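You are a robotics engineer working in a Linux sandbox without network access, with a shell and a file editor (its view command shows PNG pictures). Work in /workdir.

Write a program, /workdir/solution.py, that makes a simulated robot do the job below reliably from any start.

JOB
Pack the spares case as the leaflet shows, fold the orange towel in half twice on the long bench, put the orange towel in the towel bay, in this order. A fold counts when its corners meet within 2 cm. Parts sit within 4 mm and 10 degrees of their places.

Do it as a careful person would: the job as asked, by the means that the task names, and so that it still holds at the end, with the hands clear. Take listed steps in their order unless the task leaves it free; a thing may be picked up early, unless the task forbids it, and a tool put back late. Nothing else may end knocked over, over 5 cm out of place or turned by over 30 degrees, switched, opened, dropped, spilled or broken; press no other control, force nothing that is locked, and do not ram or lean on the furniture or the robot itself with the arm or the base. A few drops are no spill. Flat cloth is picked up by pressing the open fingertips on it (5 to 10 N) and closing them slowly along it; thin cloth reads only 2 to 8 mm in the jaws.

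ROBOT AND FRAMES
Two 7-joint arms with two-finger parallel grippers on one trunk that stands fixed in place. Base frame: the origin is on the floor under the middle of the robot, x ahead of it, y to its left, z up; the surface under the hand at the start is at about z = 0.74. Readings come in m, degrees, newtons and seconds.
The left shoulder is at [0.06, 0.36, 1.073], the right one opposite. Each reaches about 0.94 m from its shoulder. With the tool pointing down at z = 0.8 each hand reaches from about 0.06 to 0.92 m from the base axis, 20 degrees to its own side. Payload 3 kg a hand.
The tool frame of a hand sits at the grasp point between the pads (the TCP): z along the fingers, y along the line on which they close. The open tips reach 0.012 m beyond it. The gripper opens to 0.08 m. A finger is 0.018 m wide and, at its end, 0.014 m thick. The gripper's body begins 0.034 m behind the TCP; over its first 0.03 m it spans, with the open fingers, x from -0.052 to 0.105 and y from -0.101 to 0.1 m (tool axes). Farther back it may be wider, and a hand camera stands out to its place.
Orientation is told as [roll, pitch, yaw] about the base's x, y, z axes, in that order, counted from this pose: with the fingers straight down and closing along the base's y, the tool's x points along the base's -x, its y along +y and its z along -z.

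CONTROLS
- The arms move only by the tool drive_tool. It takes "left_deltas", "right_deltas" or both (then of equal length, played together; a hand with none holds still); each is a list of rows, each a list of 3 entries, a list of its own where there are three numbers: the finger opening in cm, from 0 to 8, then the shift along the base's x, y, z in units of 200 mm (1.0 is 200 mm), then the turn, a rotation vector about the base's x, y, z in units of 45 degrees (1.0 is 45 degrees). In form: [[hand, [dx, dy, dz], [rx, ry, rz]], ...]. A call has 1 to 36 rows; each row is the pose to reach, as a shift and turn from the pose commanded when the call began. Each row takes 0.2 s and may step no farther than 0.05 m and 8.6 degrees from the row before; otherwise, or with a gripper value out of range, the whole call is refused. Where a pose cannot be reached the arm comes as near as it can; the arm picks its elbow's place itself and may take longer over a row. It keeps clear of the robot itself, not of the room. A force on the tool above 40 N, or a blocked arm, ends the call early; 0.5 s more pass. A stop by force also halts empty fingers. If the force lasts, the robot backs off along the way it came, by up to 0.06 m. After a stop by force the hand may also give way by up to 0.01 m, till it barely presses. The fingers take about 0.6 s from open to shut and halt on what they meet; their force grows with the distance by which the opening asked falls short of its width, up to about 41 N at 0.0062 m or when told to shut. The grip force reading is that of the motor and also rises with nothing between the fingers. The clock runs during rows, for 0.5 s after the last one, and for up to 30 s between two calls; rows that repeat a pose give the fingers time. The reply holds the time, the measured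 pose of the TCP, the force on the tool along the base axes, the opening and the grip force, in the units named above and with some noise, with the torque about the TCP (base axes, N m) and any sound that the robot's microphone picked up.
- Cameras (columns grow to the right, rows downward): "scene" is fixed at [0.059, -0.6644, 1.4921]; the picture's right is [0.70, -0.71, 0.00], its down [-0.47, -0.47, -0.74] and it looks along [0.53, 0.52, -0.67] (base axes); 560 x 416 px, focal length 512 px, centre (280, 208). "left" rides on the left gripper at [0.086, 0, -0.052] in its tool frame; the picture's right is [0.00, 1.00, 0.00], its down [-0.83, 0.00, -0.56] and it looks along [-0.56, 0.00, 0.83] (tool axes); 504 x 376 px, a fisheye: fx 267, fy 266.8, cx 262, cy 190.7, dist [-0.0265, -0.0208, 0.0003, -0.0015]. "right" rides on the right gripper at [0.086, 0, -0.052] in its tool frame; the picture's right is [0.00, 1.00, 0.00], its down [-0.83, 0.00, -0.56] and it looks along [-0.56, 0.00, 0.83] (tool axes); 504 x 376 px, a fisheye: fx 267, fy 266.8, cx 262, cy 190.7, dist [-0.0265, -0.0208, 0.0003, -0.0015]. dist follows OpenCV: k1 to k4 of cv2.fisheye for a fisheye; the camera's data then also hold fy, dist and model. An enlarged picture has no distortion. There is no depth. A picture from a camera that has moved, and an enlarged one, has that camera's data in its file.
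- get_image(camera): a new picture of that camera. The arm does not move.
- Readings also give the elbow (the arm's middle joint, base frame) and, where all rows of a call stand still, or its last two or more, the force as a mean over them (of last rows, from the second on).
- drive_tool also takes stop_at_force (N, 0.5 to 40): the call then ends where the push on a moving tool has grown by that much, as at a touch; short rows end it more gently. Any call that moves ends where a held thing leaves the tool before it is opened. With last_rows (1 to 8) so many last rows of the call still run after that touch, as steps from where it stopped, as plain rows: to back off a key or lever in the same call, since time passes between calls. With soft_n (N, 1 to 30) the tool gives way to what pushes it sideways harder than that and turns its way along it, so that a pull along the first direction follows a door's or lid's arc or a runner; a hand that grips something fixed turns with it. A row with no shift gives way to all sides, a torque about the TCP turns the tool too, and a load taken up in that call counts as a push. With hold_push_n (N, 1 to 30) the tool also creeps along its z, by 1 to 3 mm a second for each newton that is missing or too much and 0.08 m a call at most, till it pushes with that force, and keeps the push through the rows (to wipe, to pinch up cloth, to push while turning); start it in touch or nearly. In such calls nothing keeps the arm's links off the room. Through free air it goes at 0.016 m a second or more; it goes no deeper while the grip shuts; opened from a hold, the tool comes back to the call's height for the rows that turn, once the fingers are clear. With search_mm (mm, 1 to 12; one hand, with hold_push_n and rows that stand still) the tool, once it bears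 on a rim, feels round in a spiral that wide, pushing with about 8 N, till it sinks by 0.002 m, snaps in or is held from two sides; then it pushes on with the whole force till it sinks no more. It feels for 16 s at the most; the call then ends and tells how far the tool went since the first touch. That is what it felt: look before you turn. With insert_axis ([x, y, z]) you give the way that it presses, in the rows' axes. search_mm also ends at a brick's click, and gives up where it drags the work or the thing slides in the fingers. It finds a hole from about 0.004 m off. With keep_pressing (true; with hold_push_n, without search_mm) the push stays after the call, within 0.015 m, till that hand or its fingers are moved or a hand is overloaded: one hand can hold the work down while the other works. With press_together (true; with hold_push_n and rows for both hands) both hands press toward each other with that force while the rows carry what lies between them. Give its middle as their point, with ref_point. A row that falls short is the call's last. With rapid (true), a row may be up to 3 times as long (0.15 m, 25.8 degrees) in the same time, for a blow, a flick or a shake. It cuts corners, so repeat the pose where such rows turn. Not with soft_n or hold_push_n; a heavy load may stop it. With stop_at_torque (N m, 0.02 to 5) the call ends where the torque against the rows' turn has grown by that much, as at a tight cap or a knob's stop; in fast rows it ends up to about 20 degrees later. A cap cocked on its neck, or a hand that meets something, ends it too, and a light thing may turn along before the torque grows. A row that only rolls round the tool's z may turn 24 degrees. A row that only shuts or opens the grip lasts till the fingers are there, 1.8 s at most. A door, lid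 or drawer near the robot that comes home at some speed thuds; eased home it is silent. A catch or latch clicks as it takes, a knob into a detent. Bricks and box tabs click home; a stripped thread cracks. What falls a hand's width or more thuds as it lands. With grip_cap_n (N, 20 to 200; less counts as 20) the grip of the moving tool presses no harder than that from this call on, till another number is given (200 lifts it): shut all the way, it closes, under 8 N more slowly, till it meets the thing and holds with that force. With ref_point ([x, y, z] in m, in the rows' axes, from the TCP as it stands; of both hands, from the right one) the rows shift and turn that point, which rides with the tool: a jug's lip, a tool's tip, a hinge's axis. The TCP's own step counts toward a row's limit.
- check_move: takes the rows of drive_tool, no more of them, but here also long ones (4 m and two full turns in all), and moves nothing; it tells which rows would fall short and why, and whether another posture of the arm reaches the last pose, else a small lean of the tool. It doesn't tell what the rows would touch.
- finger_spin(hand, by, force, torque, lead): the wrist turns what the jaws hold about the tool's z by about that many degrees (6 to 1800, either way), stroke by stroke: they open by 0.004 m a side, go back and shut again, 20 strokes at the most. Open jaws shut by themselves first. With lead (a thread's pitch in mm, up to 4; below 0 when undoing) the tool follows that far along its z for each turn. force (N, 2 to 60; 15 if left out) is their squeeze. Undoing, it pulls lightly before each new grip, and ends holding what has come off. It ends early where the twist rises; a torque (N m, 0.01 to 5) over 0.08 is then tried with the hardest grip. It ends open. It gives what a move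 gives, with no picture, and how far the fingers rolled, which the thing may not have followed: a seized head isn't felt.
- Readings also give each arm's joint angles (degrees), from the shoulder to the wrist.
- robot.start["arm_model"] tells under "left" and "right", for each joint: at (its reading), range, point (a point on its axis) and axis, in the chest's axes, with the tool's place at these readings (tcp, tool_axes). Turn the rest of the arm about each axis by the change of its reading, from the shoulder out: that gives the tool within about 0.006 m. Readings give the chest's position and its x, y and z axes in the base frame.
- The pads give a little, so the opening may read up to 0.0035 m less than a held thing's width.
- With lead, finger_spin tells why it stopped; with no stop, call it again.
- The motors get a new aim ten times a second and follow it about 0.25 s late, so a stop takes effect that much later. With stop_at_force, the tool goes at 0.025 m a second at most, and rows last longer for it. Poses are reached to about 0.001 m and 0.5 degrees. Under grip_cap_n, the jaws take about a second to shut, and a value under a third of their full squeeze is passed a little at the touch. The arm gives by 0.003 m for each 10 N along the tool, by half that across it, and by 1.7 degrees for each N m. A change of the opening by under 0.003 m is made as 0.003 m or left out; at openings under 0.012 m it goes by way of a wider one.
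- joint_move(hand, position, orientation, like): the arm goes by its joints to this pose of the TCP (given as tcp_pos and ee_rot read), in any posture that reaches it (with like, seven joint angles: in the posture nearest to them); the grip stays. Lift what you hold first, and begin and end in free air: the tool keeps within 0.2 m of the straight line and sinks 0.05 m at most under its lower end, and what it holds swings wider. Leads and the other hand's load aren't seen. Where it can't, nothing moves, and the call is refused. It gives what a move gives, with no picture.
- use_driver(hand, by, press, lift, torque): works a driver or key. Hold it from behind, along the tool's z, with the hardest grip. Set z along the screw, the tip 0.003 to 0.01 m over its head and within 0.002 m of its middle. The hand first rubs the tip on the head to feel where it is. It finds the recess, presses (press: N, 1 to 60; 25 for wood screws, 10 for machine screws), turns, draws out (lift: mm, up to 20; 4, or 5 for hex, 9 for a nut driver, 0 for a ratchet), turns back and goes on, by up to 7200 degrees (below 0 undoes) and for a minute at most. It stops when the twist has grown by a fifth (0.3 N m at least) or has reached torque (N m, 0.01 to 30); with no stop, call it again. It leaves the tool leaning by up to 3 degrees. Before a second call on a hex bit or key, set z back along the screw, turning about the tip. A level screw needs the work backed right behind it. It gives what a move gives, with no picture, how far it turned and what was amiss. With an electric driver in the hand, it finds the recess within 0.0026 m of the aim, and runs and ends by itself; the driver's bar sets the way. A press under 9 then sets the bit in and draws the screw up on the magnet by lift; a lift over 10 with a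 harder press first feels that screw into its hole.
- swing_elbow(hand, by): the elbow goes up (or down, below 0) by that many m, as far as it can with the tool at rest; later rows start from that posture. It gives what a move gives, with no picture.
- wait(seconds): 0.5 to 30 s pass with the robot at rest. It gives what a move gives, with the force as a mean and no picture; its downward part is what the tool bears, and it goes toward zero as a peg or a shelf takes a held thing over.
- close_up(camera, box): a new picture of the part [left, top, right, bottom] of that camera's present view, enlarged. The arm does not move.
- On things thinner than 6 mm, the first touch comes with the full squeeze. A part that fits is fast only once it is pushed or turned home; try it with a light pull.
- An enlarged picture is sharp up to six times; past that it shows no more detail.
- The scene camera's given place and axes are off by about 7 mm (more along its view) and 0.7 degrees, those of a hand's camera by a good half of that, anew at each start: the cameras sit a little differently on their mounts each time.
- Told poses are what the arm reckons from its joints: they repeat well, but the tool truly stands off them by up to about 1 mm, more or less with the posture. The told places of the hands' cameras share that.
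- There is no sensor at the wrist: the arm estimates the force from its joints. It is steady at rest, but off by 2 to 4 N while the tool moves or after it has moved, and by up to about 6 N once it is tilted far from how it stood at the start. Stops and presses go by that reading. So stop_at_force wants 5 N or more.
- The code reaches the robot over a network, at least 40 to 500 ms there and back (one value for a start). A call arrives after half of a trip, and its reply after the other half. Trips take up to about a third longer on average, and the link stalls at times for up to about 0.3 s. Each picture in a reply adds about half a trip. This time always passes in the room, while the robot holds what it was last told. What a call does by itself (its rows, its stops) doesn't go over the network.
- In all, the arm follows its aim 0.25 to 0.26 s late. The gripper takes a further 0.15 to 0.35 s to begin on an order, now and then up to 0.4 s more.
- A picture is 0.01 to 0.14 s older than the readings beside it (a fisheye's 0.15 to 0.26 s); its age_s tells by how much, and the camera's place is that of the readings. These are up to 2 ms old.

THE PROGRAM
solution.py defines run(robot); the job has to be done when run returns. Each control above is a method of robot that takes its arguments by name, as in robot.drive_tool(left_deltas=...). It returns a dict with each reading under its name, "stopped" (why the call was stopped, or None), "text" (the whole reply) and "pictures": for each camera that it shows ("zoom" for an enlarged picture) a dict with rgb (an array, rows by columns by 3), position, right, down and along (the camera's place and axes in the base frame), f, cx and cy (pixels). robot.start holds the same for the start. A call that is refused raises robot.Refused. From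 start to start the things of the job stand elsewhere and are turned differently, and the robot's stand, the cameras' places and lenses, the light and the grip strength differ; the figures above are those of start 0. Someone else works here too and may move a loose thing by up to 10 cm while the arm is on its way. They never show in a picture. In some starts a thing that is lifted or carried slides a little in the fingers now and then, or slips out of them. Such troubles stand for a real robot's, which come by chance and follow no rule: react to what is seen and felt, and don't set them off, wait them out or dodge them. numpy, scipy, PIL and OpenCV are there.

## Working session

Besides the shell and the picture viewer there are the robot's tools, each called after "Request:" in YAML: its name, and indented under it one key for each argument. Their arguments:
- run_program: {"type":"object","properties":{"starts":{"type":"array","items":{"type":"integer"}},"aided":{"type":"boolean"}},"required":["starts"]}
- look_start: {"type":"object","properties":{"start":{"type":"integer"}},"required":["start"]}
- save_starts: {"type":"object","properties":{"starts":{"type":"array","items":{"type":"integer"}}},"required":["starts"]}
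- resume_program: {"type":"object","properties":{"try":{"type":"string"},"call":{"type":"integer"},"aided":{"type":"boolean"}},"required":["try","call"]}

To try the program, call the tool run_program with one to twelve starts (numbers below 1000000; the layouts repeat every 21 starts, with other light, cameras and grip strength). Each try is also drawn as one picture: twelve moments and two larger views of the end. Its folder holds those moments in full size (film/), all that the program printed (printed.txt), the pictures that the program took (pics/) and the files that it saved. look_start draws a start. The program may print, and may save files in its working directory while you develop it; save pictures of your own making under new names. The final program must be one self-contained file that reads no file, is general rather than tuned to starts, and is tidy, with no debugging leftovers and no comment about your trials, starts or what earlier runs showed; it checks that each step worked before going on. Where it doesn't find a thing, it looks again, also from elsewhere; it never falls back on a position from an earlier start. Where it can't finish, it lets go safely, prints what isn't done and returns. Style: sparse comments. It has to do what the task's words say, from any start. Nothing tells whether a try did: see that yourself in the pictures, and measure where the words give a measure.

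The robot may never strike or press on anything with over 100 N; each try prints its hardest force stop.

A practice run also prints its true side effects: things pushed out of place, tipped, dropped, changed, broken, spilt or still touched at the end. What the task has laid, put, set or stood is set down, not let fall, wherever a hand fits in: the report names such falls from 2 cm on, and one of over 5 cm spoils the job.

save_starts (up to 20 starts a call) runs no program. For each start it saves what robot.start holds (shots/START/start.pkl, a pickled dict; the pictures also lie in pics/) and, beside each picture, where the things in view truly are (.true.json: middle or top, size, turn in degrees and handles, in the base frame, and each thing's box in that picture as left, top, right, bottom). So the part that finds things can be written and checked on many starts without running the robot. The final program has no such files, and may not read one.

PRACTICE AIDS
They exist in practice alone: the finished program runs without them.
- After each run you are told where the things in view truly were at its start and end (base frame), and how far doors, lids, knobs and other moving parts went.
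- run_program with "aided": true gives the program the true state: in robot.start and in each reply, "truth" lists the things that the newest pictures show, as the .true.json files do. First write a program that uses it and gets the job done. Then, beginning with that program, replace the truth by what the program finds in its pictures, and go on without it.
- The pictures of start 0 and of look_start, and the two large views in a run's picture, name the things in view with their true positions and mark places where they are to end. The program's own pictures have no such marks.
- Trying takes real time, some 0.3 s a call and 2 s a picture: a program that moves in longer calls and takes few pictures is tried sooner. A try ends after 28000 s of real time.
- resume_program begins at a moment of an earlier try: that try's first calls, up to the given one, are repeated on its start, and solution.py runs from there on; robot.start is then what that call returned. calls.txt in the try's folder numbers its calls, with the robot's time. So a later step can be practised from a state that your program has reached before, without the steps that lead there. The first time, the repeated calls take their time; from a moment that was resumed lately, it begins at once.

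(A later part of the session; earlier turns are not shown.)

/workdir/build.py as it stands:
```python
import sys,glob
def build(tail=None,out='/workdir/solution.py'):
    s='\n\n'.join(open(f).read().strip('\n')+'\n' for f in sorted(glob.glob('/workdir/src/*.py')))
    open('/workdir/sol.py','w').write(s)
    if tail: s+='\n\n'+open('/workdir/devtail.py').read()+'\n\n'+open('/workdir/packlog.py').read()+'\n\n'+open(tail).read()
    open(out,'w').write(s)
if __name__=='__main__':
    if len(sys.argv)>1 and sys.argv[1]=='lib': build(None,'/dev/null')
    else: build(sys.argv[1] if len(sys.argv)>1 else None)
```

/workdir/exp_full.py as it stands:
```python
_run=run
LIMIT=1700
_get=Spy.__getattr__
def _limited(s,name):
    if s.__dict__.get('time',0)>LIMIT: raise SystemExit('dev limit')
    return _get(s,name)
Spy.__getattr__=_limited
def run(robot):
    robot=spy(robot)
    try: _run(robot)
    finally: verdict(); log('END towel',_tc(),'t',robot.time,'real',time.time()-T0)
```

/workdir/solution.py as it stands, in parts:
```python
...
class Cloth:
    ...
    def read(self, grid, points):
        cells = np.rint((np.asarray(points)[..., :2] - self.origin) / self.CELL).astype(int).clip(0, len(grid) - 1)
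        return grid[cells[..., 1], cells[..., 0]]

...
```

```bash
cd /workdir && cat src/55_packing.py src/90_job.py
```

```text
# ---------------------------------------------------------------- packing the case

class Packer:
    """Takes the parts to their pockets, by way of the bench where one move will not do."""

    def __init__(self, rig, site):
        self.rig, self.site = rig, site
        self.packed, self.set_down, self.shunned, self.doubted = set(), set(), [], []
        self.last_seen, self.case_known, self.rechecked = {}, False, set()

    # Keeping track of the parts and the case

    def note(self, shape, part):
        site = self.site
        self.packed.discard(shape)
        if not part:
            self.last_seen[shape] = site.parts.pop(shape).centre if shape in site.parts else self.last_seen.get(shape)
            return
        site.parts[shape] = part
        if shape in self.set_down and site.seated(part):
            self.packed.add(shape)

    def update(self, views, middle, reach):
        """Check the known parts against some pictures, and seek the others in them."""
        for view in views:
            weigh(view, self.site)
        for a, b in itertools.combinations(self.doubted, 2):
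            if a.shape is b.shape and norm(a.centre - b.centre) < 0.015:
                explain(a, views)
        for shape in sorted(SHAPES, key=lambda shape: (shape not in self.packed, MATERIALS.index(shape.key))):
            part = self.site.parts.get(shape)
            if part and shape not in self.packed and sum(view.sees(view.project(part.skin())).all() for view in views) > 1:
                part = confirm(part, self.site, views)
                self.note(shape, part)
            if not part:
                part = find_part(shape, self.site, views, middle, reach)
                self.note(shape, part)
            if part:
                explain(part, views)

    def survey(self):
        rig, site = self.rig, self.site
        middle = at(site.board.centre, BENCH + 0.02) + 0.04 * site.bench.axes[:, 0]
        views = circle(rig, "left", middle, 0.4, [middle + k * 0.11 * site.board.axes[:, 1] for k in (-1, 1)], 0.2)
        site.board, _ = snap_slab(site.board, views, rectangle(BOARD_HALF, BOARD_TOP), [0.008, 0.004, 0.002, 0.0015],
                                  mount=rig.mount["left"])
        self.update(views, site.board.centre, 0.36)

    def survey_case(self):
        """Find the case's exact place; returns the pictures of it."""
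        rig, site = self.rig, self.site
        for attempt in range(3):
            if attempt:
                rig.park(*SIDE)
                self.move_case(look_round(rig, lambda mosaic: find_case(mosaic, site.bench)))
            middle = at(site.case.world(FOAM_MIDDLE), FOAM)
            views = circle(rig, "right", middle, 0.3, [middle], 0.13)
            mount = rig.mount["right"].copy()
            case, support = fit_case(site.case, [masked(view, site.parts.values()) for view in views], self.unpacked(), 0.03,
                                     None if self.packed else mount)
            if support > 0.35:
                rig.mount["right"], self.case_known = mount, True
                self.move_case(case)
                return views
        raise Trouble("the case is not in sight")

    def unpacked(self):
        return [shape for shape in SHAPES if shape not in self.packed]

    def move_case(self, case):
        old, self.site.case = self.site.case, case
        for shape, part in self.site.parts.items():
            if old.distance(part.centre) < 0:
                self.site.parts[shape] = part.carried((old.centre, old.axes), (case.centre, case.axes))

    def search(self, shape):
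        """Look where a part was last seen, then farther and farther from there."""
        site = self.site
        last = self.last_seen.get(shape)
        last = at(site.board.centre if last is None else last, BENCH + 0.02)
        places = [at(site.bench.world([x, y, 0]), BENCH + 0.02) for x in np.arange(-0.82, 0.2, 0.25) for y in (-0.29, -0.05)]
        for place in [last] + sorted(places, key=lambda place: norm(place - last)):
            hand = "left" if place[1] > 0 else "right"
            if norm((place - SHOULDER[hand])[:2]) < 0.9:
                self.update(circle(self.rig, hand, place, 0.33, [place], 0.17), place, 0.24)
            if shape in site.parts:
                return
        self.doubted.clear()
        raise Trouble(f"the {shape.name} is not in sight")

    def glance(self, hand, part):
        """Look closely at a part and note where it is now."""
        shape = part.shape
        view = self.rig.look(hand, part.centre, shape.height / 2 + 0.025)
        weigh(view, self.site)
        view = masked(view, self.site.parts.values(), part)
        found = confirm(part, self.site, [view]) or find_part(shape, self.site, [view], part.centre, 0.05)
        if found:
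            found = orient(found, view)
        else:
            self.doubted.append(part)
        self.note(shape, found)
        return found

    def examine(self, part, ways):
        """Glance at a part along the easiest of some ways."""
        eyes = part.centre + 0.24 * unit(ways)
        hand, eye = min(itertools.product(SIDE, eyes), key=lambda option: viewpoint(*option, part.centre, 0)[1])
        self.rig.park(OTHER[hand])
        self.rig.face(hand, eye, part.centre)
        return self.glance(hand, part)

    def inspect(self):
        """Look at all the pockets again, and closely at those in doubt."""
        site, views = self.site, self.survey_case()
        for view in views:
            weigh(view, site)
        for shape in [shape for shape in SHAPES if shape in self.packed]:
            seat = site.seat(shape)
            self.note(shape, confirm(seat, site, [masked(view, site.parts.values(), seat) for view in views]))
            for yaw in (180, 90, 270):
                if shape not in self.packed:
                    self.examine(seat, [UP + 0.4 * bearing(yaw + by) for by in (0, -40, 40)])

    # Moving

    def travel(self, hand, terrain, pose, lift, load=np.zeros((0, 3)), grip=None):
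        """Cross over all that is on the bench, no higher than need be, and stop at least some way above a pose."""
        rig, bench, start, routes = self.rig, self.site.bench, self.rig.pose(hand), []
        points = np.r_[terrain.SKIN + 0.06 * terrain.WAYS, load]
        (middle,), (turned,) = route(hand, start, pose, [0.5])
        for pull in (0, 0.1, 0.2):
            stops = [start, (middle - pull * bench.axes[:, 1], turned), pose]
            p, R = (np.concatenate(stack) for stack in zip(*[route(hand, *leg, np.linspace(0, 1, 20))
                                                            for leg in zip(stops, stops[1:])]))
            height = 0.025 - terrain.headroom(points @ R.transpose(0, 2, 1) + p[:, None] * [1, 1, 0])[:, 1].min()
            routes.append((height + pull * (0.4 if bench.distance(stops[1][0]) < -0.1 else 9), height, stops))
        _, height, (start, middle, end) = min(routes, key=lambda option: option[0])
        hover = max(pose[0][2] + lift, TALLEST - (points @ pose[1][2]).min())
        if start[0][2] < height - 0.01:
            self.rise(hand, height - start[0][2])
            if len(load):
                self.check_grip(hand)
        stops = [(at(middle[0], max(height, (start[0][2] + hover) / 2)), middle[1]), (at(end[0], max(height, hover)), end[1])]
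        stops += [(at(end[0], hover), end[1])] * int(height > hover + 0.02)
        rig.go({hand: stops}, grip=grip, rest=1)

    def lower(self, hand, pose, above=0.0, force=8):
        """Go over a pose, at least some way above it, and gently down; returns how far short the hand was held up."""
        rig, (p, R) = self.rig, pose
        for _ in range(2):
            start = rig.pose(hand)
            top = max(start[0][2] - p[2], above)
            over = at(start[0], p[2] + top), start[1]
            count = int(rows_needed(hand, over, (p + top * UP, R))) + 1
            poses = [over, *zip(*route(hand, over, (p + top * UP, R), np.arange(1, count + 1) / count))]
            heights = np.r_[np.arange(top - 0.005, 0.008, -0.005), np.arange(min(top, 0.008) - 0.002, 0, -0.002), 0]
            poses += [(p + height * UP, R) for height in heights]
            if not rig.drive({hand: [(*stop, rig.asked[hand]) for stop in poses]}, stop_at_force=force):
                return 0.0
            if rig.asked[hand] == 0 and not self.holding(hand):
                break
            above = 0.0
        return rig.pose(hand)[0][2] - p[2]

    def feel_in(self, hand, pose):
        """Feel round the rim of a pocket till the part sinks; returns how far short of its pose the hand stays."""
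        self.check_grip(hand)
        self.rig.set_grip([hand], [0] * 3, hold_push_n=6, search_mm=4, insert_axis=[0, 0, -1])
        return self.rig.pose(hand)[0][2] - pose[0][2]

    def rise(self, hand, by):
        p, R = self.rig.pose(hand)
        self.rig.move(hand, (p + min(by, 0.012) * UP, R), (p + by * UP, R), rest=1)

    def holding(self, hand):
        return self.rig.asked[hand] == 0 and self.rig.opening(hand) > 0.003

    def check_grip(self, hand):
        if not self.holding(hand):
            raise Trouble("the part has slipped out")

    def pick(self, part, terrain, move):
        """Returns the gripped part in the tool's frame, or None if it is not where it was thought to be."""
        rig, hand, shape = self.rig, move.hand, part.shape
        rig.park(OTHER[hand])
        rig.untwist(hand)
        self.travel(hand, terrain, move.pose, 0.06, grip=move.girth + 2 * PLAY)
        found = self.glance(hand, part)
        if not found or shape in self.packed or norm(found.centre - part.centre) > 0.006 or angle(found.axis, part.axis) > 12:
            return None
        change = turn(swing(part.axis, found.axis)) if shape.round else found.axes @ part.axes.T
        move.pose = found.centre + change @ (move.pose[0] - part.centre), change @ move.pose[1]
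        if self.lower(hand, move.pose) > 0.003:
            raise Trouble("something is in the way")
        rig.set_grip([hand], [0, 0])
        if not (0.5 * move.width if shape.soft else move.width - 0.005) < rig.opening(hand) < move.girth + 0.004:
            self.doubted.append(found)
            raise Trouble("the part is not gripped")
        p, R = rig.pose(hand)
        return Part(shape, (found.centre - p) @ R * [1, 0, 1], move.hold.R[0].T)

    def measure(self, move, held):
        """Look at the part in the hand and at the case below it; returns the part in the tool's frame."""
        rig, site, hand, shape = self.rig, self.site, move.hand, held.shape
        self.check_grip(hand)
        pose = rig.pose(hand)
        expected = held.carried(ORIGIN, pose)
        view = masked(rig.look(hand, expected.centre, shape.height / 2 + 0.018), site.parts.values(), expected)
        part = fit_held(expected, view, min((rig.opening(hand) + 0.0012) / move.width, 1) if shape.soft else 1)
        if not move.goals.in_case:
            change = turn(swing(expected.axis, part.axis)) if part and angle(expected.axis, part.axis) > 8 else np.eye(3)
            return expected.carried(pose, (pose[0], change @ pose[1])).carried(pose, ORIGIN)
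        part = part or expected
        view = masked(rig.look(hand, at(site.seat(shape).centre, FOAM), 0.075), [part, *site.parts.values()])
        case, support = snap_slab(site.case, [view], foam_edges(self.unpacked()), [0.003, 0.002, 0.0015], yellowness, firm=True)
        if support > 0.22:
            self.move_case(case)
        elif support < 0.1 or shape not in self.rechecked:
            self.rechecked.add(shape)
            self.case_known = False
            raise Trouble("the case may have moved")
        return part.carried(pose, ORIGIN)

    def aim(self, move, terrain, held):
        """The pose in which to let go of a part, given how it sits in the hand."""
        goals = pocket_goals(self.site, held.shape) if move.goals.in_case else move.goals
        hold = Holds(held.local(np.zeros((1, 3))), held.axes.T[None], move.hold.width, move.hold.girth, 0)
        p, R = (stack[0] for stack in hold.poses(goals.centres, goals.axes))
        cost = goals.costs(move.hand, terrain, hold, lenient=True)[0]
        cost += 0.02 * angle(R[..., 0], move.goal[1][:, 0]) + 10 * norm((p - move.goal[0])[:, :2])
        if cost.min() > move.cost + 2.5:
            raise Trouble("the part has slid too far in the fingers")
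        return p[cost.argmin()], R[cost.argmin()]

    def place(self, held, terrain, move):
        """Carry a gripped part to its goal; returns it as let go."""
        rig, hand, into_case = self.rig, move.hand, move.goals.in_case

        def gap():
            return (FOAM if into_case else BENCH) + 0.006 - held.carried(ORIGIN, move.goal).bottom()

        self.travel(hand, terrain, move.goal, 0.03, held.skin())
        for _ in range(3):
            self.check_grip(hand)
            self.lower(hand, (move.goal[0] + gap() * UP, move.goal[1]))
            held = self.measure(move, held)
            p, R = move.goal = self.aim(move, terrain, held)
            if into_case:
                if self.lower(hand, move.goal, gap() - 0.002, 6) < 0.003 or self.feel_in(hand, move.goal) < 0.003:
                    break
            elif self.lower(hand, (p - 0.003 * UP, R), gap(), 6) < 0.014:
                break
        else:
            self.case_known = not into_case
            raise Trouble("the part does not go down")
        self.check_grip(hand)
        part = held.carried(ORIGIN, rig.pose(hand))
        rig.set_grip([hand], [move.girth + 2 * move.goals.play] * 2)
        self.rise(hand, 0.065)
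        return self.site.seat(part.shape) if into_case else part.moved(np.r_[0, 0, BENCH - part.bottom(), 0, 0, 0])

    def give_up(self, shape, terrain, move):
        """Put a part that is still in the hand back where it came from, and forget where it is."""
        rig, hand = self.rig, move.hand
        if self.holding(hand) and rig.miss(hand, *move.pose) > 0.005:
            try:
                self.travel(hand, terrain, move.pose, 0.03, box_corners([-0.02] * 3, [0.02, 0.02, 0.06]))
            except Trouble:
                move.pose = at(rig.pose(hand)[0], BENCH + TIP), rig.pose(hand)[1]
            if self.holding(hand):
                self.lower(hand, move.pose, force=6)
        self.note(shape, None)
        if rig.asked[hand] == 0:
            self.last_seen[shape] = rig.pose(hand)[0]
            rig.set_grip([hand], [move.girth + 2 * PLAY] * 2)
        self.rise(hand, 0.08)
        self.shunned.append(move.pose)

    def transfer(self, part):
        shape, terrain = part.shape, Terrain(self.site, part.shape)
        move = plan_move(self.site, terrain, part, self.shunned)
        if not move and self.site.seated(part):
            self.set_down.add(shape)
            self.note(shape, part)
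            return
        if not move:
            self.doubted.append(part)
            self.note(shape, None)
            return
        try:
            held = self.pick(part, terrain, move)
            if held:
                del self.site.parts[shape]
                self.set_down.discard(shape)
                part = self.site.parts[shape] = self.place(held, terrain, move)
                if move.goals.in_case:
                    self.set_down.add(shape)
                    self.glance(move.hand, part)
        except FAULTS:
            self.give_up(shape, terrain, move)

    def pack(self, shape):
        for _ in range(10):
            if not self.case_known:
                self.survey_case()
            if shape not in self.site.parts:
                self.search(shape)
            if shape in self.packed:
                return
            part = self.site.parts[shape]
            if shape.key in TWO_FACED and 50 < part.tilt() < 130:
                part = self.examine(part, [UP + end * part.axis for end in (1, -1)])
            if part:
                self.transfer(part)

    def pack_all(self):
        """Go through the leaflet's steps, then again for whatever a last look finds amiss; returns what is left."""
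        for attempt in range(3):
            wanted = self.unpacked()
            for shape in wanted:
                try:
                    self.pack(shape)
                except FAULTS as trouble:
                    print(f"Passing over a part for now: {trouble}.")
                    self.rig.park(*SIDE)
            self.inspect()
            if not self.unpacked() or (attempt and self.unpacked() == wanted):
                break
        return self.unpacked()
# ---------------------------------------------------------------- the job

def clear_hands(rig):
    """Set down whatever a hand still holds, and take both hands away."""
    for hand in SIDE:
        if rig.asked[hand] == 0:
            p, R = rig.pose(hand)
            if rig.opening(hand) > 0.002:
                rig.move(hand, (at(p, BENCH + 0.025), R), stop_at_force=8)
            rig.set_grip([hand], [min(rig.opening(hand) + 0.03, 0.08)] * 3)
    rig.park(*SIDE)


def fold_and_stow(rig, site, packer):
    towel = Towel(rig, site)
    for attempt in range(12):
        try:
            cloth = towel.fold_twice(0.017 + 0.0005 * attempt)
            if cloth:
                packer.survey_case()
                if towel.put_away(cloth):
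                    site.towel = np.zeros((0, 3))
                    return True
        except FAULTS as trouble:
            print(f"Starting on the towel again: {trouble}.")
            clear_hands(rig)
            towel.place = look_round(rig, lambda mosaic: find_towel(mosaic, site.bench)).mean(0)
    return False


def run(robot):
    rig, parts, stowed = Rig(robot), SHAPES, False
    try:
        calibrate(rig)
        site = look_round(rig, find_site)
        packer = Packer(rig, site)
        packer.survey()
        parts = packer.pack_all()
        stowed = fold_and_stow(rig, site, packer)
        if not parts:
            packer.inspect()
            parts = packer.pack_all() if packer.unpacked() else []
    except (*FAULTS, robot.Refused) as trouble:
        print(f"Stopped: {trouble}.")
    try:
        clear_hands(rig)
    except (*FAULTS, robot.Refused) as trouble:
        print(f"The hands may not be clear: {trouble}.")
    undone = [f"packing the {shape.name}" for shape in parts] + ["folding and stowing the towel"] * (not stowed)
    print("Not done: " + ", ".join(undone) + "." if undone else "Done.")
```

```bash
cd /workdir && cat packlog.py devtail.py && cat src/60_cloth.py
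```

```text
import re
def _tr(shape):
    t=[t for n,t in SPY[0].T.items() if n.endswith(shape.name)]
    return t[0] if t else None
def _d(part):
    if not part: return None
    t=_tr(part.shape); s='%s c%s tilt %.1f'%(part.shape.name,np.round(part.centre,4),part.tilt())
    if hasattr(part,'score'): s+=' sc %.2f con %.2f m %.2f odds %.2f'%(part.score,part.contour,part.match,part.rest.odds)
    s+=' sup %.2f'%part.support
    if t: s+=' | err %s ttilt %s'%(np.round((part.centre-t['centre'])*1000,1),t['tilt'])
    return s
def _wrap(owner,name,after,before=None):
    f=getattr(owner,name) if owner else globals()[name]
    def g(*a,**k):
        if before: before(*a,**k)
        try: r=f(*a,**k)
        except Trouble as e:
            log('TROUBLE in',name,':',e); raise
        except Exception as e:
            import traceback; log('EXCEPTION in',name,traceback.format_exc()[-600:]); raise
        if after: after(r,*a,**k)
        return r
    setattr(owner,name,g) if owner else globals().__setitem__(name,g)
PARTS=open('parts.pkl','wb')
def _keep(kind,part,views):
    if part: pickle.dump((kind,part.shape.name,part.centre,part.axes,[v.n for v in views]),PARTS); PARTS.flush()
_wrap(None,'settle',lambda r,p,rest,views,reaches: (log('  confirm',_d(r)),_keep('confirm',r,views)) if len(reaches)==4 else None)
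_wrap(None,'find_part',lambda r,sh,site,views,*a: (log('  find',sh.name,_d(r)),_keep('find',r,views)))
_wrap(None,'fit_held',lambda r,p,v,k: log('  held None') if not r else (log('  held',_d(r),'shift(tool)',np.round((r.centre-p.centre)@v.tool[1]*1000,1),'swing %.1f'%angle(r.axis,p.axis),'con %.2f'%contour(r,[v])[0]),_keep('held',r,[v])))
def _slab(r,slab,*a,**k):
    t=SPY[0].T.get('yellow spares case')
    if slab.half[0]==CASE_HALF[0]: log('  case sup %.2f'%r[1],'shift',np.round((r[0].world(FOAM_MIDDLE)-slab.world(FOAM_MIDDLE))[:2]*1000,1),'%.2f'%(r[0].yaw-slab.yaw),t and np.round((r[0].centre-t['centre'])[:2]*1000,1))
_wrap(None,'snap_slab',_slab)
def _mv(m,site,terrain,part,*a):
    if not m: return log('PLAN none',_d(part))
    log('PLAN t=%.0f'%SPY[0].time,part.shape.name,m.hand,'cost %.2f'%m.cost,'hold',np.round(m.hold.p[0]*1000+[0,0,part.shape.height*500]),'pitch %.0f'%(angle(m.hold.R[0][:,2],-UP)*np.sign(m.hold.R[0][2,0])),'w %.1f'%(m.hold.width[0]*1000),'case' if m.goals.in_case else 'bench',np.round(m.pose[0],3),np.round(m.goal[0],3))
_wrap(None,'plan_move',_mv)
_wrap(Packer,'lower',lambda r,s,h,*a,**k: (r or s.rig.now['stopped']) and log('  lower left %.1f'%(r*1000),s.rig.now[h+'_wrist_force'],(s.rig.now['stopped'] or '')[:70]))
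_wrap(Packer,'pick',lambda r,s,p,t,m: log('  picked' if r else '  not picked','%.1f'%(s.rig.opening(m.hand)*1000)))
_wrap(Packer,'place',lambda r,s,*a: log('  placed',_d(r)))
_wrap(Packer,'search',None,lambda s,sh: log('SEARCH',sh.name))
_wrap(Packer,'pack',lambda r,s,sh: log('PACKED' if sh in s.packed else 'FAILED',sh.name,'t=%.0f'%SPY[0].time))
_wrap(Packer,'feel_in',lambda r,s,h,pose: log('  FEEL left %.1f'%(r*1000),np.round((s.rig.pose(h)[0]-pose[0])*1000,1),s.rig.now[h+'_wrist_force'],s.rig.now['stopped'],[l for l in s.rig.now['text'].split('\n') if not re.match(r'(left|right|time|chest)[_ ]',l)]))
_wrap(Packer,'inspect',lambda r,s: (log('INSPECTED',[x.name for x in s.unpacked()],'t=%.0f'%SPY[0].time),verdict()),lambda s: log('INSPECT'))
_wrap(None,'orient',lambda r,p,v: r is not p and log('  FLIPPED',p.shape.name))
def _tc():
    t=SPY[0].T.get('orange towel')
    if not t: return ''
    C=np.array(t['own_corners']); D=np.sort(norm(C[:,None,:2]-C[:,:2])[np.triu_indices(4,1)])*1000
    return 'TRUE d %s z %s'%(np.round(D).astype(int),np.round((C[:,2]-BENCH)*1000).astype(int))
def _lk(c,s,layers=1):
    q,stray=c.quad(); log('LOOK',layers,'t=%.0f'%SPY[0].time,np.round(c.centre[:2],3),'sides',np.round(norm(q-np.roll(q,1,0))*1000).astype(int),'stray %.0f'%(stray*1000),_tc())
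_wrap(Towel,'look',_lk)
for _n in ('spread_by_edge','spread_by_tip','in_bay','put_away'): _wrap(Towel,_n,lambda r,*a,_n=_n: log(' ',_n,r))
_wrap(Towel,'lay_end',lambda r,s,sense,span,w,l,*a: log('  lay to',np.round(r[0]-(l/2-.028)*bearing(r[1]-90*sense),3)[:2],round(r[1]),'sense',sense,'span %.2f'%span))
_wrap(Towel,'find_home',lambda r,s: log('HOME',r))
_wrap(Towel,'plan_folds',lambda r,s,c: sys._getframe(2).f_code.co_name=='spread' and log('  plan cost %.2f'%r[0],'way',round(heading(r[1][1].mean(0)-c.mean(0))),'end',round(heading(r[1][1][0]-r[1][1][1]))))
IDX=[None]
def _C(): return np.array(SPY[0].T['orange towel']['own_corners']) if 'orange towel' in SPY[0].T else None
def _uv(s,d): return np.round(np.asarray(d)@np.array([s.open_end,s.open_side]).T*1000).astype(int).tolist()
def _spr(r,s):
    C=_C()
    if C is not None:
        lo=r[1]; a,a2=norm(C-lo[:,None]).argmin(1); rest=[k for k in range(4) if k not in (a,a2)]; b,b2=sorted(rest,key=lambda k: norm(C[k]-C[a])); IDX[0]=[a,b,b2,a2],C
        log('  FLAT sil-true',np.round((lo-C[[a,a2]])[:,:2]*1000).astype(int).tolist())
_wrap(Towel,'spread',_spr)
def _st(r,s,c,lo):
    t=''
    if IDX[0]: (a,b,b2,a2),C0=IDX[0]; C=_C(); t='TRUE %s A moved %s'%(_uv(s,[C[b]-C[a],C[b2]-C[a2]]),_uv(s,(C-C0)[[a,a2]]))
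    log('  STRIP est',r and _uv(s,r[1]),'sil',r and _uv(s,r[0]-lo),t)
_wrap(Towel,'strip_tips',_st)
def _tt(r,s,c):
    t=''
    if IDX[0]: (a,b,b2,a2),C0=IDX[0]; C=_C(); t="TRUE B,B',A' %s A moved %s sil-A %s"%(_uv(s,C[[b,b2,a2]]-C[a]),_uv(s,C[a]-C0[a]),r and _uv(s,r[0]-C[a]))
    log('  TOP est-sil',r and _uv(s,r[1]-r[0]),t)
_wrap(Towel,'top_tip',_tt)
_wrap(Towel,'spread_of',lambda r,s,lo,top,off: log('  est gap %.1f'%(r*1000),"A'",_uv(s,top-lo)))
_wrap(Towel,'lift',lambda r,s,poses,*a: log('  lift',r,[(h[0],np.round(poses[h][0][:2],3).tolist(),s.rig.opening(h)) for h in poses]))
_wrap(Towel,'fold_twice',lambda r,s,*a: log('FOLDED' if r else 'FOLD FAILED','t=%.0f'%SPY[0].time))
def verdict():
    T=SPY[0].T; t=T.get('yellow spares case')
    if not t: return
    c=Slab(t['centre'],t['yaw'],CASE_HALF); out=[]
    for sh in SHAPES:
        p=_tr(sh)
        if p: out.append('%s %.1f/%d'%(sh.name.split()[0][:4]+sh.name.split()[-1][:2],norm(c.local(np.array(p['centre']))-at(sh.pocket,FLOOR+sh.height/2))*1000,p['tilt']))
    log('END',*out)
_unw=Rig.unwind
def _unw2(s,h,p,R):
    q=s.now[h+'_joint angles']; t=SPY[0].time; r=_unw(s,h,p,R); log('  unwind',h,r,np.round(q).astype(int),'->',np.round(s.now[h+'_joint angles']).astype(int),'%.1fs'%(SPY[0].time-t)); return r
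Rig.unwind=_unw2
_drv=Rig.drive
def _drv2(s,rows,**o):
    r=_drv(s,rows,**o)
    if r=='out of reach': log('  SHORT',sys._getframe(2).f_code.co_name,re.findall(r'(\w+) hand out of reach.*?\((row.*?degrees)',s.now['text']))
    return r
Rig.drive=_drv2
import pickle, time, sys
class Spy:
    """dev: logs calls, keeps truth, pickles views"""
    def __init__(s,r):
        s.r=r; s.start=r.start; s.Refused=r.Refused; s.T={}; s.n=0; s.upd(r.start)
        if not all(h in (r.start.get('pictures') or {}) for h in SIDE):
            got=[s.upd(r.get_image(camera=h)) for h in SIDE]; s.n=3; s.start={**r.wait(seconds=.5),'pictures':{**got[0]['pictures'],**got[1]['pictures']}}
    def upd(s,r):
        s.time=r.get('time_s',getattr(s,'time',0))
        for t in r.get('truth') or []: s.T[t['name']]=t
        return r
    def __getattr__(s,name):
        def f(**kw):
            r=s.upd(getattr(s.r,name)(**kw)); s.n+=1
            if name=='drive_tool':
                o={k:v for k,v in kw.items() if 'deltas' not in k}
                print(s.n,r['time_s'],round(time.time()-T0),[(h[0],len(kw[h+'_deltas']),r[h+'_tcp_pos'],r[h+'_ee_rot'],r[h+'_wrist_force'],r[h+'_opening'],r[h+'_grip_force'],r[h+'_joint angles']) for h in SIDE if h+'_deltas' in kw],o,r['stopped'] or '',[l for l in r['text'].split('\n') if 'sound' in l or 'short' in l or 'heard' in l] or '',file=CALLS,flush=True)
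            return r
        return f
CALLS=open('drive.txt','w'); LOG=open('log.txt','w'); VIEWS=open('views.pkl','wb'); SPY=[None]; T0=time.time()
def log(*a):
    with np.printoptions(precision=4 if "PREC" not in globals() else PREC,suppress=True,linewidth=200): print('[%d]'%SPY[0].n,*a,file=LOG,flush=True)
def spy(robot):
    SPY[0]=Spy(robot); return SPY[0]
_look=Rig.look
def _look2(self,hand,centre=None,radius=None,*a,**k):
    v=_look(self,hand,centre,radius,*a,**k); d=dict(v.data); d['rgb']=cv2.imencode('.jpg',v.rgb,[1,97,cv2.IMWRITE_JPEG_SAMPLING_FACTOR,cv2.IMWRITE_JPEG_SAMPLING_FACTOR_444])[1]
    v.n=SPY[0].n
    pickle.dump(dict(n=v.n,data=d,hand=hand,tool=v.tool,opening=v.opening,mount=self.mount[hand].copy(),centre=centre,radius=radius,truth=dict(SPY[0].T),by=sys._getframe(1).f_code.co_name),VIEWS); VIEWS.flush()
    return v
Rig.look=_look2
# ---------------------------------------------------------------- seeing the towel

def sides(corners):
    return norm(corners - np.roll(corners, 1, axis=0))


class Corner:
    """A tip of the towel's outline: the directions and lengths of its two edges, and how like a real corner it is."""

    def __init__(self, point, ways, lengths, score):
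        self.point, self.ways, self.lengths, self.score = point, ways, lengths, score
        self.inward = unit(ways[0] + ways[1])


class Cloth:
    """The towel from above: its outline, and its height over the bench from the parallax of its weave."""
    CELL, HALF, PITCH = 0.00125, 0.27, 0.002

    def __init__(self, views, middle, level):
        self.views = views
        steps = np.arange(-self.HALF, self.HALF, self.CELL)
        self.origin = middle[:2] - self.HALF
        self.xy = np.dstack(np.meshgrid(middle[0] + steps, middle[1] + steps))
        votes, sights, bench, kinds, weaves = 0, 0, True, [], []
        for view in views:
            pixels = view.project(self.plane(level))
            tone = view.tone() - wood_tone(view.sample(view.tone(), pixels)[view.sees(pixels)])
            orange = (tone[..., 0] > 0.15) & (tone[..., 1] < 0.05) & (tone[..., 1] > -0.75)
            wood = norm(tone[..., :2]) < 0.1
            plain = ndimage.binary_erosion(orange, iterations=3) | ndimage.binary_erosion(wood, iterations=5)
            grey = np.log(np.float32(view.rgb).mean(-1) + 5)
            weaves.append(np.tanh((blur(grey, 0.7) - blur(grey, 2.2)) / 0.015) * (plain & ~view.hidden))
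            kinds.append((orange, wood))
        self.align(views, [weave * orange for weave, (orange, _) in zip(weaves, kinds)], level)
        for view, (orange, wood) in zip(views, kinds):
            pixels = view.project(self.plane(level))
            seen = view.sees(pixels)
            votes += seen * view.sample(np.float32(orange), pixels)
            sights += seen
            bench &= seen & (view.sample(np.float32(wood), pixels) > 0.5)
        mask = cv2.morphologyEx(np.uint8(votes > 0.6 * sights), cv2.MORPH_OPEN, np.ones((3, 3)))
        contours, _ = cv2.findContours(mask, cv2.RETR_EXTERNAL, cv2.CHAIN_APPROX_NONE)
        contour = max(contours, key=cv2.contourArea, default=None)
        self.area = 0 if contour is None else cv2.contourArea(contour) * self.CELL ** 2
        if self.area < 0.004:
            raise Trouble("the towel is not in sight")
        self.mask = cv2.drawContours(np.zeros_like(mask), [contour], 0, 1, -1) > 0
        self.whole = not (ndimage.binary_dilation(self.mask, iterations=3) & ~ndimage.binary_erosion(sights > 0)).any()
        self.centre = at(self.xy[self.mask].mean(0), BENCH)
        self.outline = self.trace(self.origin + contour[:, 0] * self.CELL)
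        self.height = self.relief(views, weaves, ndimage.binary_erosion(bench, iterations=16))
        self.corners = self.find_corners()

    def plane(self, height):
        return np.dstack([self.xy, np.full(self.xy.shape[:2], BENCH + height)])

    def align(self, views, weaves, level):
        """Shift the cameras a little, so that the weave moves only along the lines between them."""
        layers = [np.float32(view.sample(weave, view.project(self.plane(level)))) for view, weave in zip(views, weaves)]
        rows, errors = np.zeros((3, 3, 3)), []
        for row, (i, j) in zip(rows, itertools.combinations(range(3), 2)):
            match = cv2.matchTemplate(layers[i], layers[j][16:-16, 16:-16], cv2.TM_CCORR)
            match = cv2.resize(match, None, fx=5, fy=5, interpolation=cv2.INTER_CUBIC)
            shift = at((np.array(cv2.minMaxLoc(match)[3]) - 82) / 5 * self.CELL, 0)
            row[j] = unit(np.cross(UP, views[j].eye - views[i].eye))
            row[i] = -row[j]
            errors.append(shift @ row[j])
        if np.abs(errors).max() < 0.007:
            for view, shift in zip(views, np.linalg.lstsq(rows.reshape(3, 9), errors)[0].reshape(3, 3)):
                view.eye = view.eye + shift

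    def trace(self, points):
        """Evenly spaced points, anticlockwise."""
        if cv2.contourArea(np.float32(points), True) < 0:
            points = points[::-1]
        points = ndimage.gaussian_filter1d(points, 1.2, axis=0, mode="wrap")
        run = np.r_[0, np.cumsum(norm(np.diff(points, axis=0)))]
        even = np.arange(0, run[-1], self.PITCH)
        return np.c_[np.interp(even, run, points[:, 0]), np.interp(even, run, points[:, 1]), np.full(len(even), BENCH)]

    def relief(self, views, weaves, wood):
        levels = np.arange(-0.008, 0.052, 0.0015)
        match = []
        for level in levels:
            layers = [view.sample(weave, view.project(self.plane(level))) for view, weave in zip(views, weaves)]
            power = sum(layer ** 2 for layer in layers)
            agreement = blur(sum(layers) ** 2 - power, 3.2) / (blur(power, 3.2) + 0.05)
            match.append(agreement + 0.7 * blur(agreement, 8))
        match = np.array(match)
        fine = np.arange(levels[0], 0.008, 0.0002)
        on_wood = ndimage.map_coordinates(match[:, wood].sum(1), [(fine - levels[0]) / 0.0015])
        return ndimage.median_filter(levels[match.argmax(0)], 5) - fine[on_wood.argmax()]

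    def read(self, grid, points):
        cells = np.rint((np.asarray(points)[..., :2] - self.origin) / self.CELL).astype(int).clip(0, len(grid) - 1)
        return grid[cells[..., 1], cells[..., 0]]

    def find_corners(self):
        line = self.outline
        ahead, behind = (unit(np.roll(line, -k, axis=0) - line) for k in (11, -11))
        tip = np.where(np.cross(ahead, behind)[:, 2] > 0, angle(ahead, behind), 180)
        corners = []
        for i in np.nonzero((tip < 128) & (tip == ndimage.minimum_filter1d(tip, 17, mode="wrap")))[0]:
            edges = [line[(i + sign * np.arange(140)) % len(line)] for sign in (1, -1)]
            ways = [unit(side[13:20].mean(0) - side[3:8].mean(0)) for side in edges]
            point = line[i] - 0.001 * unit(ways[0] + ways[1])
            lengths, rough = [], 0
            for side, way in zip(edges, ways):
                along = unit(side[8:] - side[:-8])
                bent = angle(along[2:], unit(side[10:] - point)) > 28
                lengths.append(norm(side[(bent.argmax() if bent.any() else 130) + 6] - point))
                rough += np.abs((side[2:20] - point) @ np.cross(UP, way)).mean()
            patch = [point + a * ways[0] + b * ways[1] for a in (0.01, 0.02, 0.03) for b in (0.01, 0.02, 0.03)]
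            thick = max(np.median(self.read(self.height, patch)) - 0.007, 0)
            score = np.exp(-((angle(*ways) - 90) / 20) ** 2 - (rough / 0.006) ** 2) / (1 + (thick / 0.005) ** 2)
            corners.append(Corner(point, ways, lengths, score))
        return corners

    def quad(self):
        """Corners of the four straight sides that fit the outline, and how far the outline strays from them."""
        line = self.outline[:, :2]
        box = cv2.boxPoints(cv2.minAreaRect(np.float32(line))).astype(float)
        lines = []
        for a, b in zip(box, np.roll(box, -1, axis=0)):
            along = unit(b - a)
            run, off = (line - a) @ along / norm(b - a), np.abs((line - a) @ [-along[1], along[0]])
            near = line[(run > 0.1) & (run < 0.9) & (off < 0.03)]
            if len(near) < 10:
                return np.c_[box, np.full(4, BENCH)], 1.0
            vx, vy, x, y = cv2.fitLine(np.float32(near), cv2.DIST_L1, 0, 1e-4, 1e-3).ravel()
            lines.append([-vy, vx, vx * y - vy * x])
        lines = np.array(lines, float)
        corners = np.array([np.linalg.lstsq(lines[[i - 1, i], :2], lines[[i - 1, i], 2])[0] for i in range(4)])
        stray = max(norm(line - corners[:, None]).min(1).max(), np.abs(line @ lines[:, :2].T - lines[:, 2]).min(1).max())
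        return np.c_[corners, np.full(4, BENCH)], stray

    def top_edge(self, origin, inward, along):
        """How far inward from a point the edge of the top layer lies: the first sharp line met on the way out."""
        depths, slants = np.arange(0.06, -0.016, -0.0005), np.linspace(-0.35, 0.35, 15)
        run = np.linspace(0.006, 0.034, 40)
        points = origin + (depths[:, None] + slants[:, None, None] * run)[..., None] * inward + run[:, None] * along
        power = 0
        for view in self.views:
            tone = view.sample(view.tone(), view.project(points)).mean(2)
            fine, broad = (ndimage.gaussian_filter1d(tone, width, axis=1, order=1) for width in (1.2, 3))
            power += ndimage.maximum_filter1d(((fine - broad) ** 2).sum(-1), 3, axis=1)
        strength = np.sqrt(power.max(0))
        peaks = (strength == ndimage.maximum_filter1d(strength, 11)) & (strength > 4 * np.percentile(strength, 35))
        return depths[peaks.argmax()]
```

```bash
cd /workdir && sed -i 's/^LIMIT=1700/LIMIT=1400/' exp_full.py && python3 build.py exp_full.py && python3 -c "import ast;ast.parse(open('solution.py').read())"
```

```text
(no output)
```

Request:
run_program:
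  starts: [15,14]
  aided: true

```text
start 15: the program crashed; ended at 1401 s after 541 calls; force stops 0; side effects: spares towel is still touched; picture: runs/085_start15/film.png
truly, at the start (base frame, m): yellow spares case middle [0.858, -0.28, 0.755], turned -118.0 degrees; green grease pot middle [0.264, 0.14, 0.761], turned 101.0 degrees; orange seal pot middle [0.45, 0.052, 0.755], turned 46.0 degrees; blue line spool middle [0.537, 0.216, 0.761], turned -76.0 degrees; teal defog bottle middle [0.414, 0.23, 0.782], turned -98.0 degrees; marker beacon middle [0.471, 0.376, 0.771], turned -22.0 degrees; black valve stopper middle [0.33, 0.158, 0.763], turned -45.0 degrees; brass valve insert middle [0.467, 0.163, 0.76], turned -180.0 degrees; pink mouthpiece middle [0.342, 0.11, 0.767], turned -138.0 degrees; purple torch battery middle [0.4, 0.299, 0.772], turned 90.0 degrees; inflator nipple middle [0.332, 0.228, 0.761], turned 133.0 degrees; orange towel middle [0.683, 0.076, 0.764], its own corners [[0.704, 0.031, 0.743], [0.601, 0.037, 0.753], [0.591, 0.103, 0.771], [0.776, 0.043, 0.748]], 27% lying open; long bench top [1.159, -0.241, 0.74], turned -45.0 degrees; towel bay top [0.931, -0.318, 0.745], turned -118.0 degrees; spares board middle [0.435, 0.209, 0.748], turned -45.0 degrees; spares leaflet middle [0.904, 0.315, 0.873], turned -48.0 degrees
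truly, at the end (base frame, m): yellow spares case middle [0.858, -0.28, 0.755], turned -118.0 degrees; green grease pot middle [0.849, -0.204, 0.761], turned -134.0 degrees; orange seal pot middle [0.822, -0.26, 0.765], turned -17.0 degrees; blue line spool middle [0.794, -0.313, 0.758], turned -76.0 degrees; teal defog bottle middle [0.768, -0.239, 0.779], turned -96.0 degrees; marker beacon middle [0.743, -0.289, 0.776], turned -20.0 degrees; black valve stopper middle [0.74, -0.189, 0.76], turned -43.0 degrees; brass valve insert middle [0.717, -0.234, 0.757], turned -178.0 degrees; pink mouthpiece middle [0.797, -0.182, 0.764], turned -118.0 degrees; purple torch battery middle [0.759, -0.152, 0.777], turned 92.0 degrees; inflator nipple middle [0.697, -0.272, 0.766], turned 134.0 degrees; orange towel middle [0.51, 0.054, 0.748], its own corners [[0.375, 0.003, 0.743], [0.569, 0.166, 0.76], [0.559, 0.178, 0.768], [0.375, -0.007, 0.753]], 47% lying open; long bench top [1.159, -0.241, 0.74], turned -45.0 degrees; towel bay top [0.931, -0.318, 0.745], turned -118.0 degrees; spares board middle [0.435, 0.208, 0.748], turned -45.0 degrees; spares leaflet middle [0.904, 0.315, 0.873], turned -48.0 degrees
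truly, parts that move: door lever turns from 0 (shut) to 40 (open) degrees: -0 at the start, -0 to -0 on the way, -0 at the end; door turns from 0 (shut) to 100 (open) degrees: 0 at the start, 0 to 0 on the way, 0 at the end
dev limit

start 14: the program crashed; ended at 1403 s after 564 calls; force stops 0; side effects: none; picture: runs/085_start14/film.png
truly, at the start (base frame, m): yellow spares case middle [0.501, -0.541, 0.755], turned 179.0 degrees; green grease pot middle [0.335, 0.184, 0.761], turned 17.0 degrees; orange seal pot middle [0.329, 0.116, 0.768], turned 173.0 degrees; blue line spool middle [0.304, 0.043, 0.761], turned 5.0 degrees; teal defog bottle middle [0.5, 0.157, 0.782], turned -20.0 degrees; marker beacon middle [0.458, 0.066, 0.779], turned -42.0 degrees; black valve stopper middle [0.515, -0.029, 0.755], turned -1.0 degrees; brass valve insert middle [0.414, 0.139, 0.76], turned 104.0 degrees; pink mouthpiece middle [0.59, 0.055, 0.767], turned 119.0 degrees; purple torch battery middle [0.541, 0.167, 0.78], turned 8.0 degrees; inflator nipple middle [0.469, 0.003, 0.761], turned -19.0 degrees; orange towel middle [0.541, -0.198, 0.758], its own corners [[0.499, -0.247, 0.743], [0.452, -0.157, 0.743], [0.515, -0.129, 0.786], [0.65, -0.308, 0.743]], 39% lying open; long bench top [0.649, -0.74, 0.74], turned -90.0 degrees; towel bay top [0.499, -0.623, 0.745], turned 179.0 degrees; spares board middle [0.455, 0.09, 0.748], turned -90.0 degrees; spares leaflet middle [0.851, -0.315, 0.873], turned -100.0 degrees
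truly, at the end (base frame, m): yellow spares case middle [0.501, -0.541, 0.755], turned 179.0 degrees; green grease pot middle [0.563, -0.501, 0.761], turned 18.0 degrees; orange seal pot middle [0.501, -0.499, 0.765], turned 175.0 degrees; blue line spool middle [0.443, -0.497, 0.758], turned 3.0 degrees; teal defog bottle middle [0.496, -0.442, 0.779], turned -21.0 degrees; marker beacon middle [0.44, -0.443, 0.776], turned -43.0 degrees; black valve stopper middle [0.53, -0.396, 0.76], turned 75.0 degrees; brass valve insert middle [0.478, -0.394, 0.757], turned 103.0 degrees; pink mouthpiece middle [0.56, -0.443, 0.764], turned -1.0 degrees; purple torch battery middle [0.572, -0.396, 0.777], turned 6.0 degrees; inflator nipple middle [0.435, -0.394, 0.766], turned -15.0 degrees; orange towel middle [0.541, -0.159, 0.744], its own corners [[0.427, -0.295, 0.743], [0.402, -0.024, 0.743], [0.674, -0.02, 0.743], [0.675, -0.297, 0.743]], 96% lying open; long bench top [0.649, -0.74, 0.74], turned -90.0 degrees; towel bay top [0.499, -0.623, 0.745], turned 179.0 degrees; spares board middle [0.455, 0.09, 0.748], turned -90.0 degrees; spares leaflet middle [0.851, -0.315, 0.873], turned -100.0 degrees
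dev limit
```

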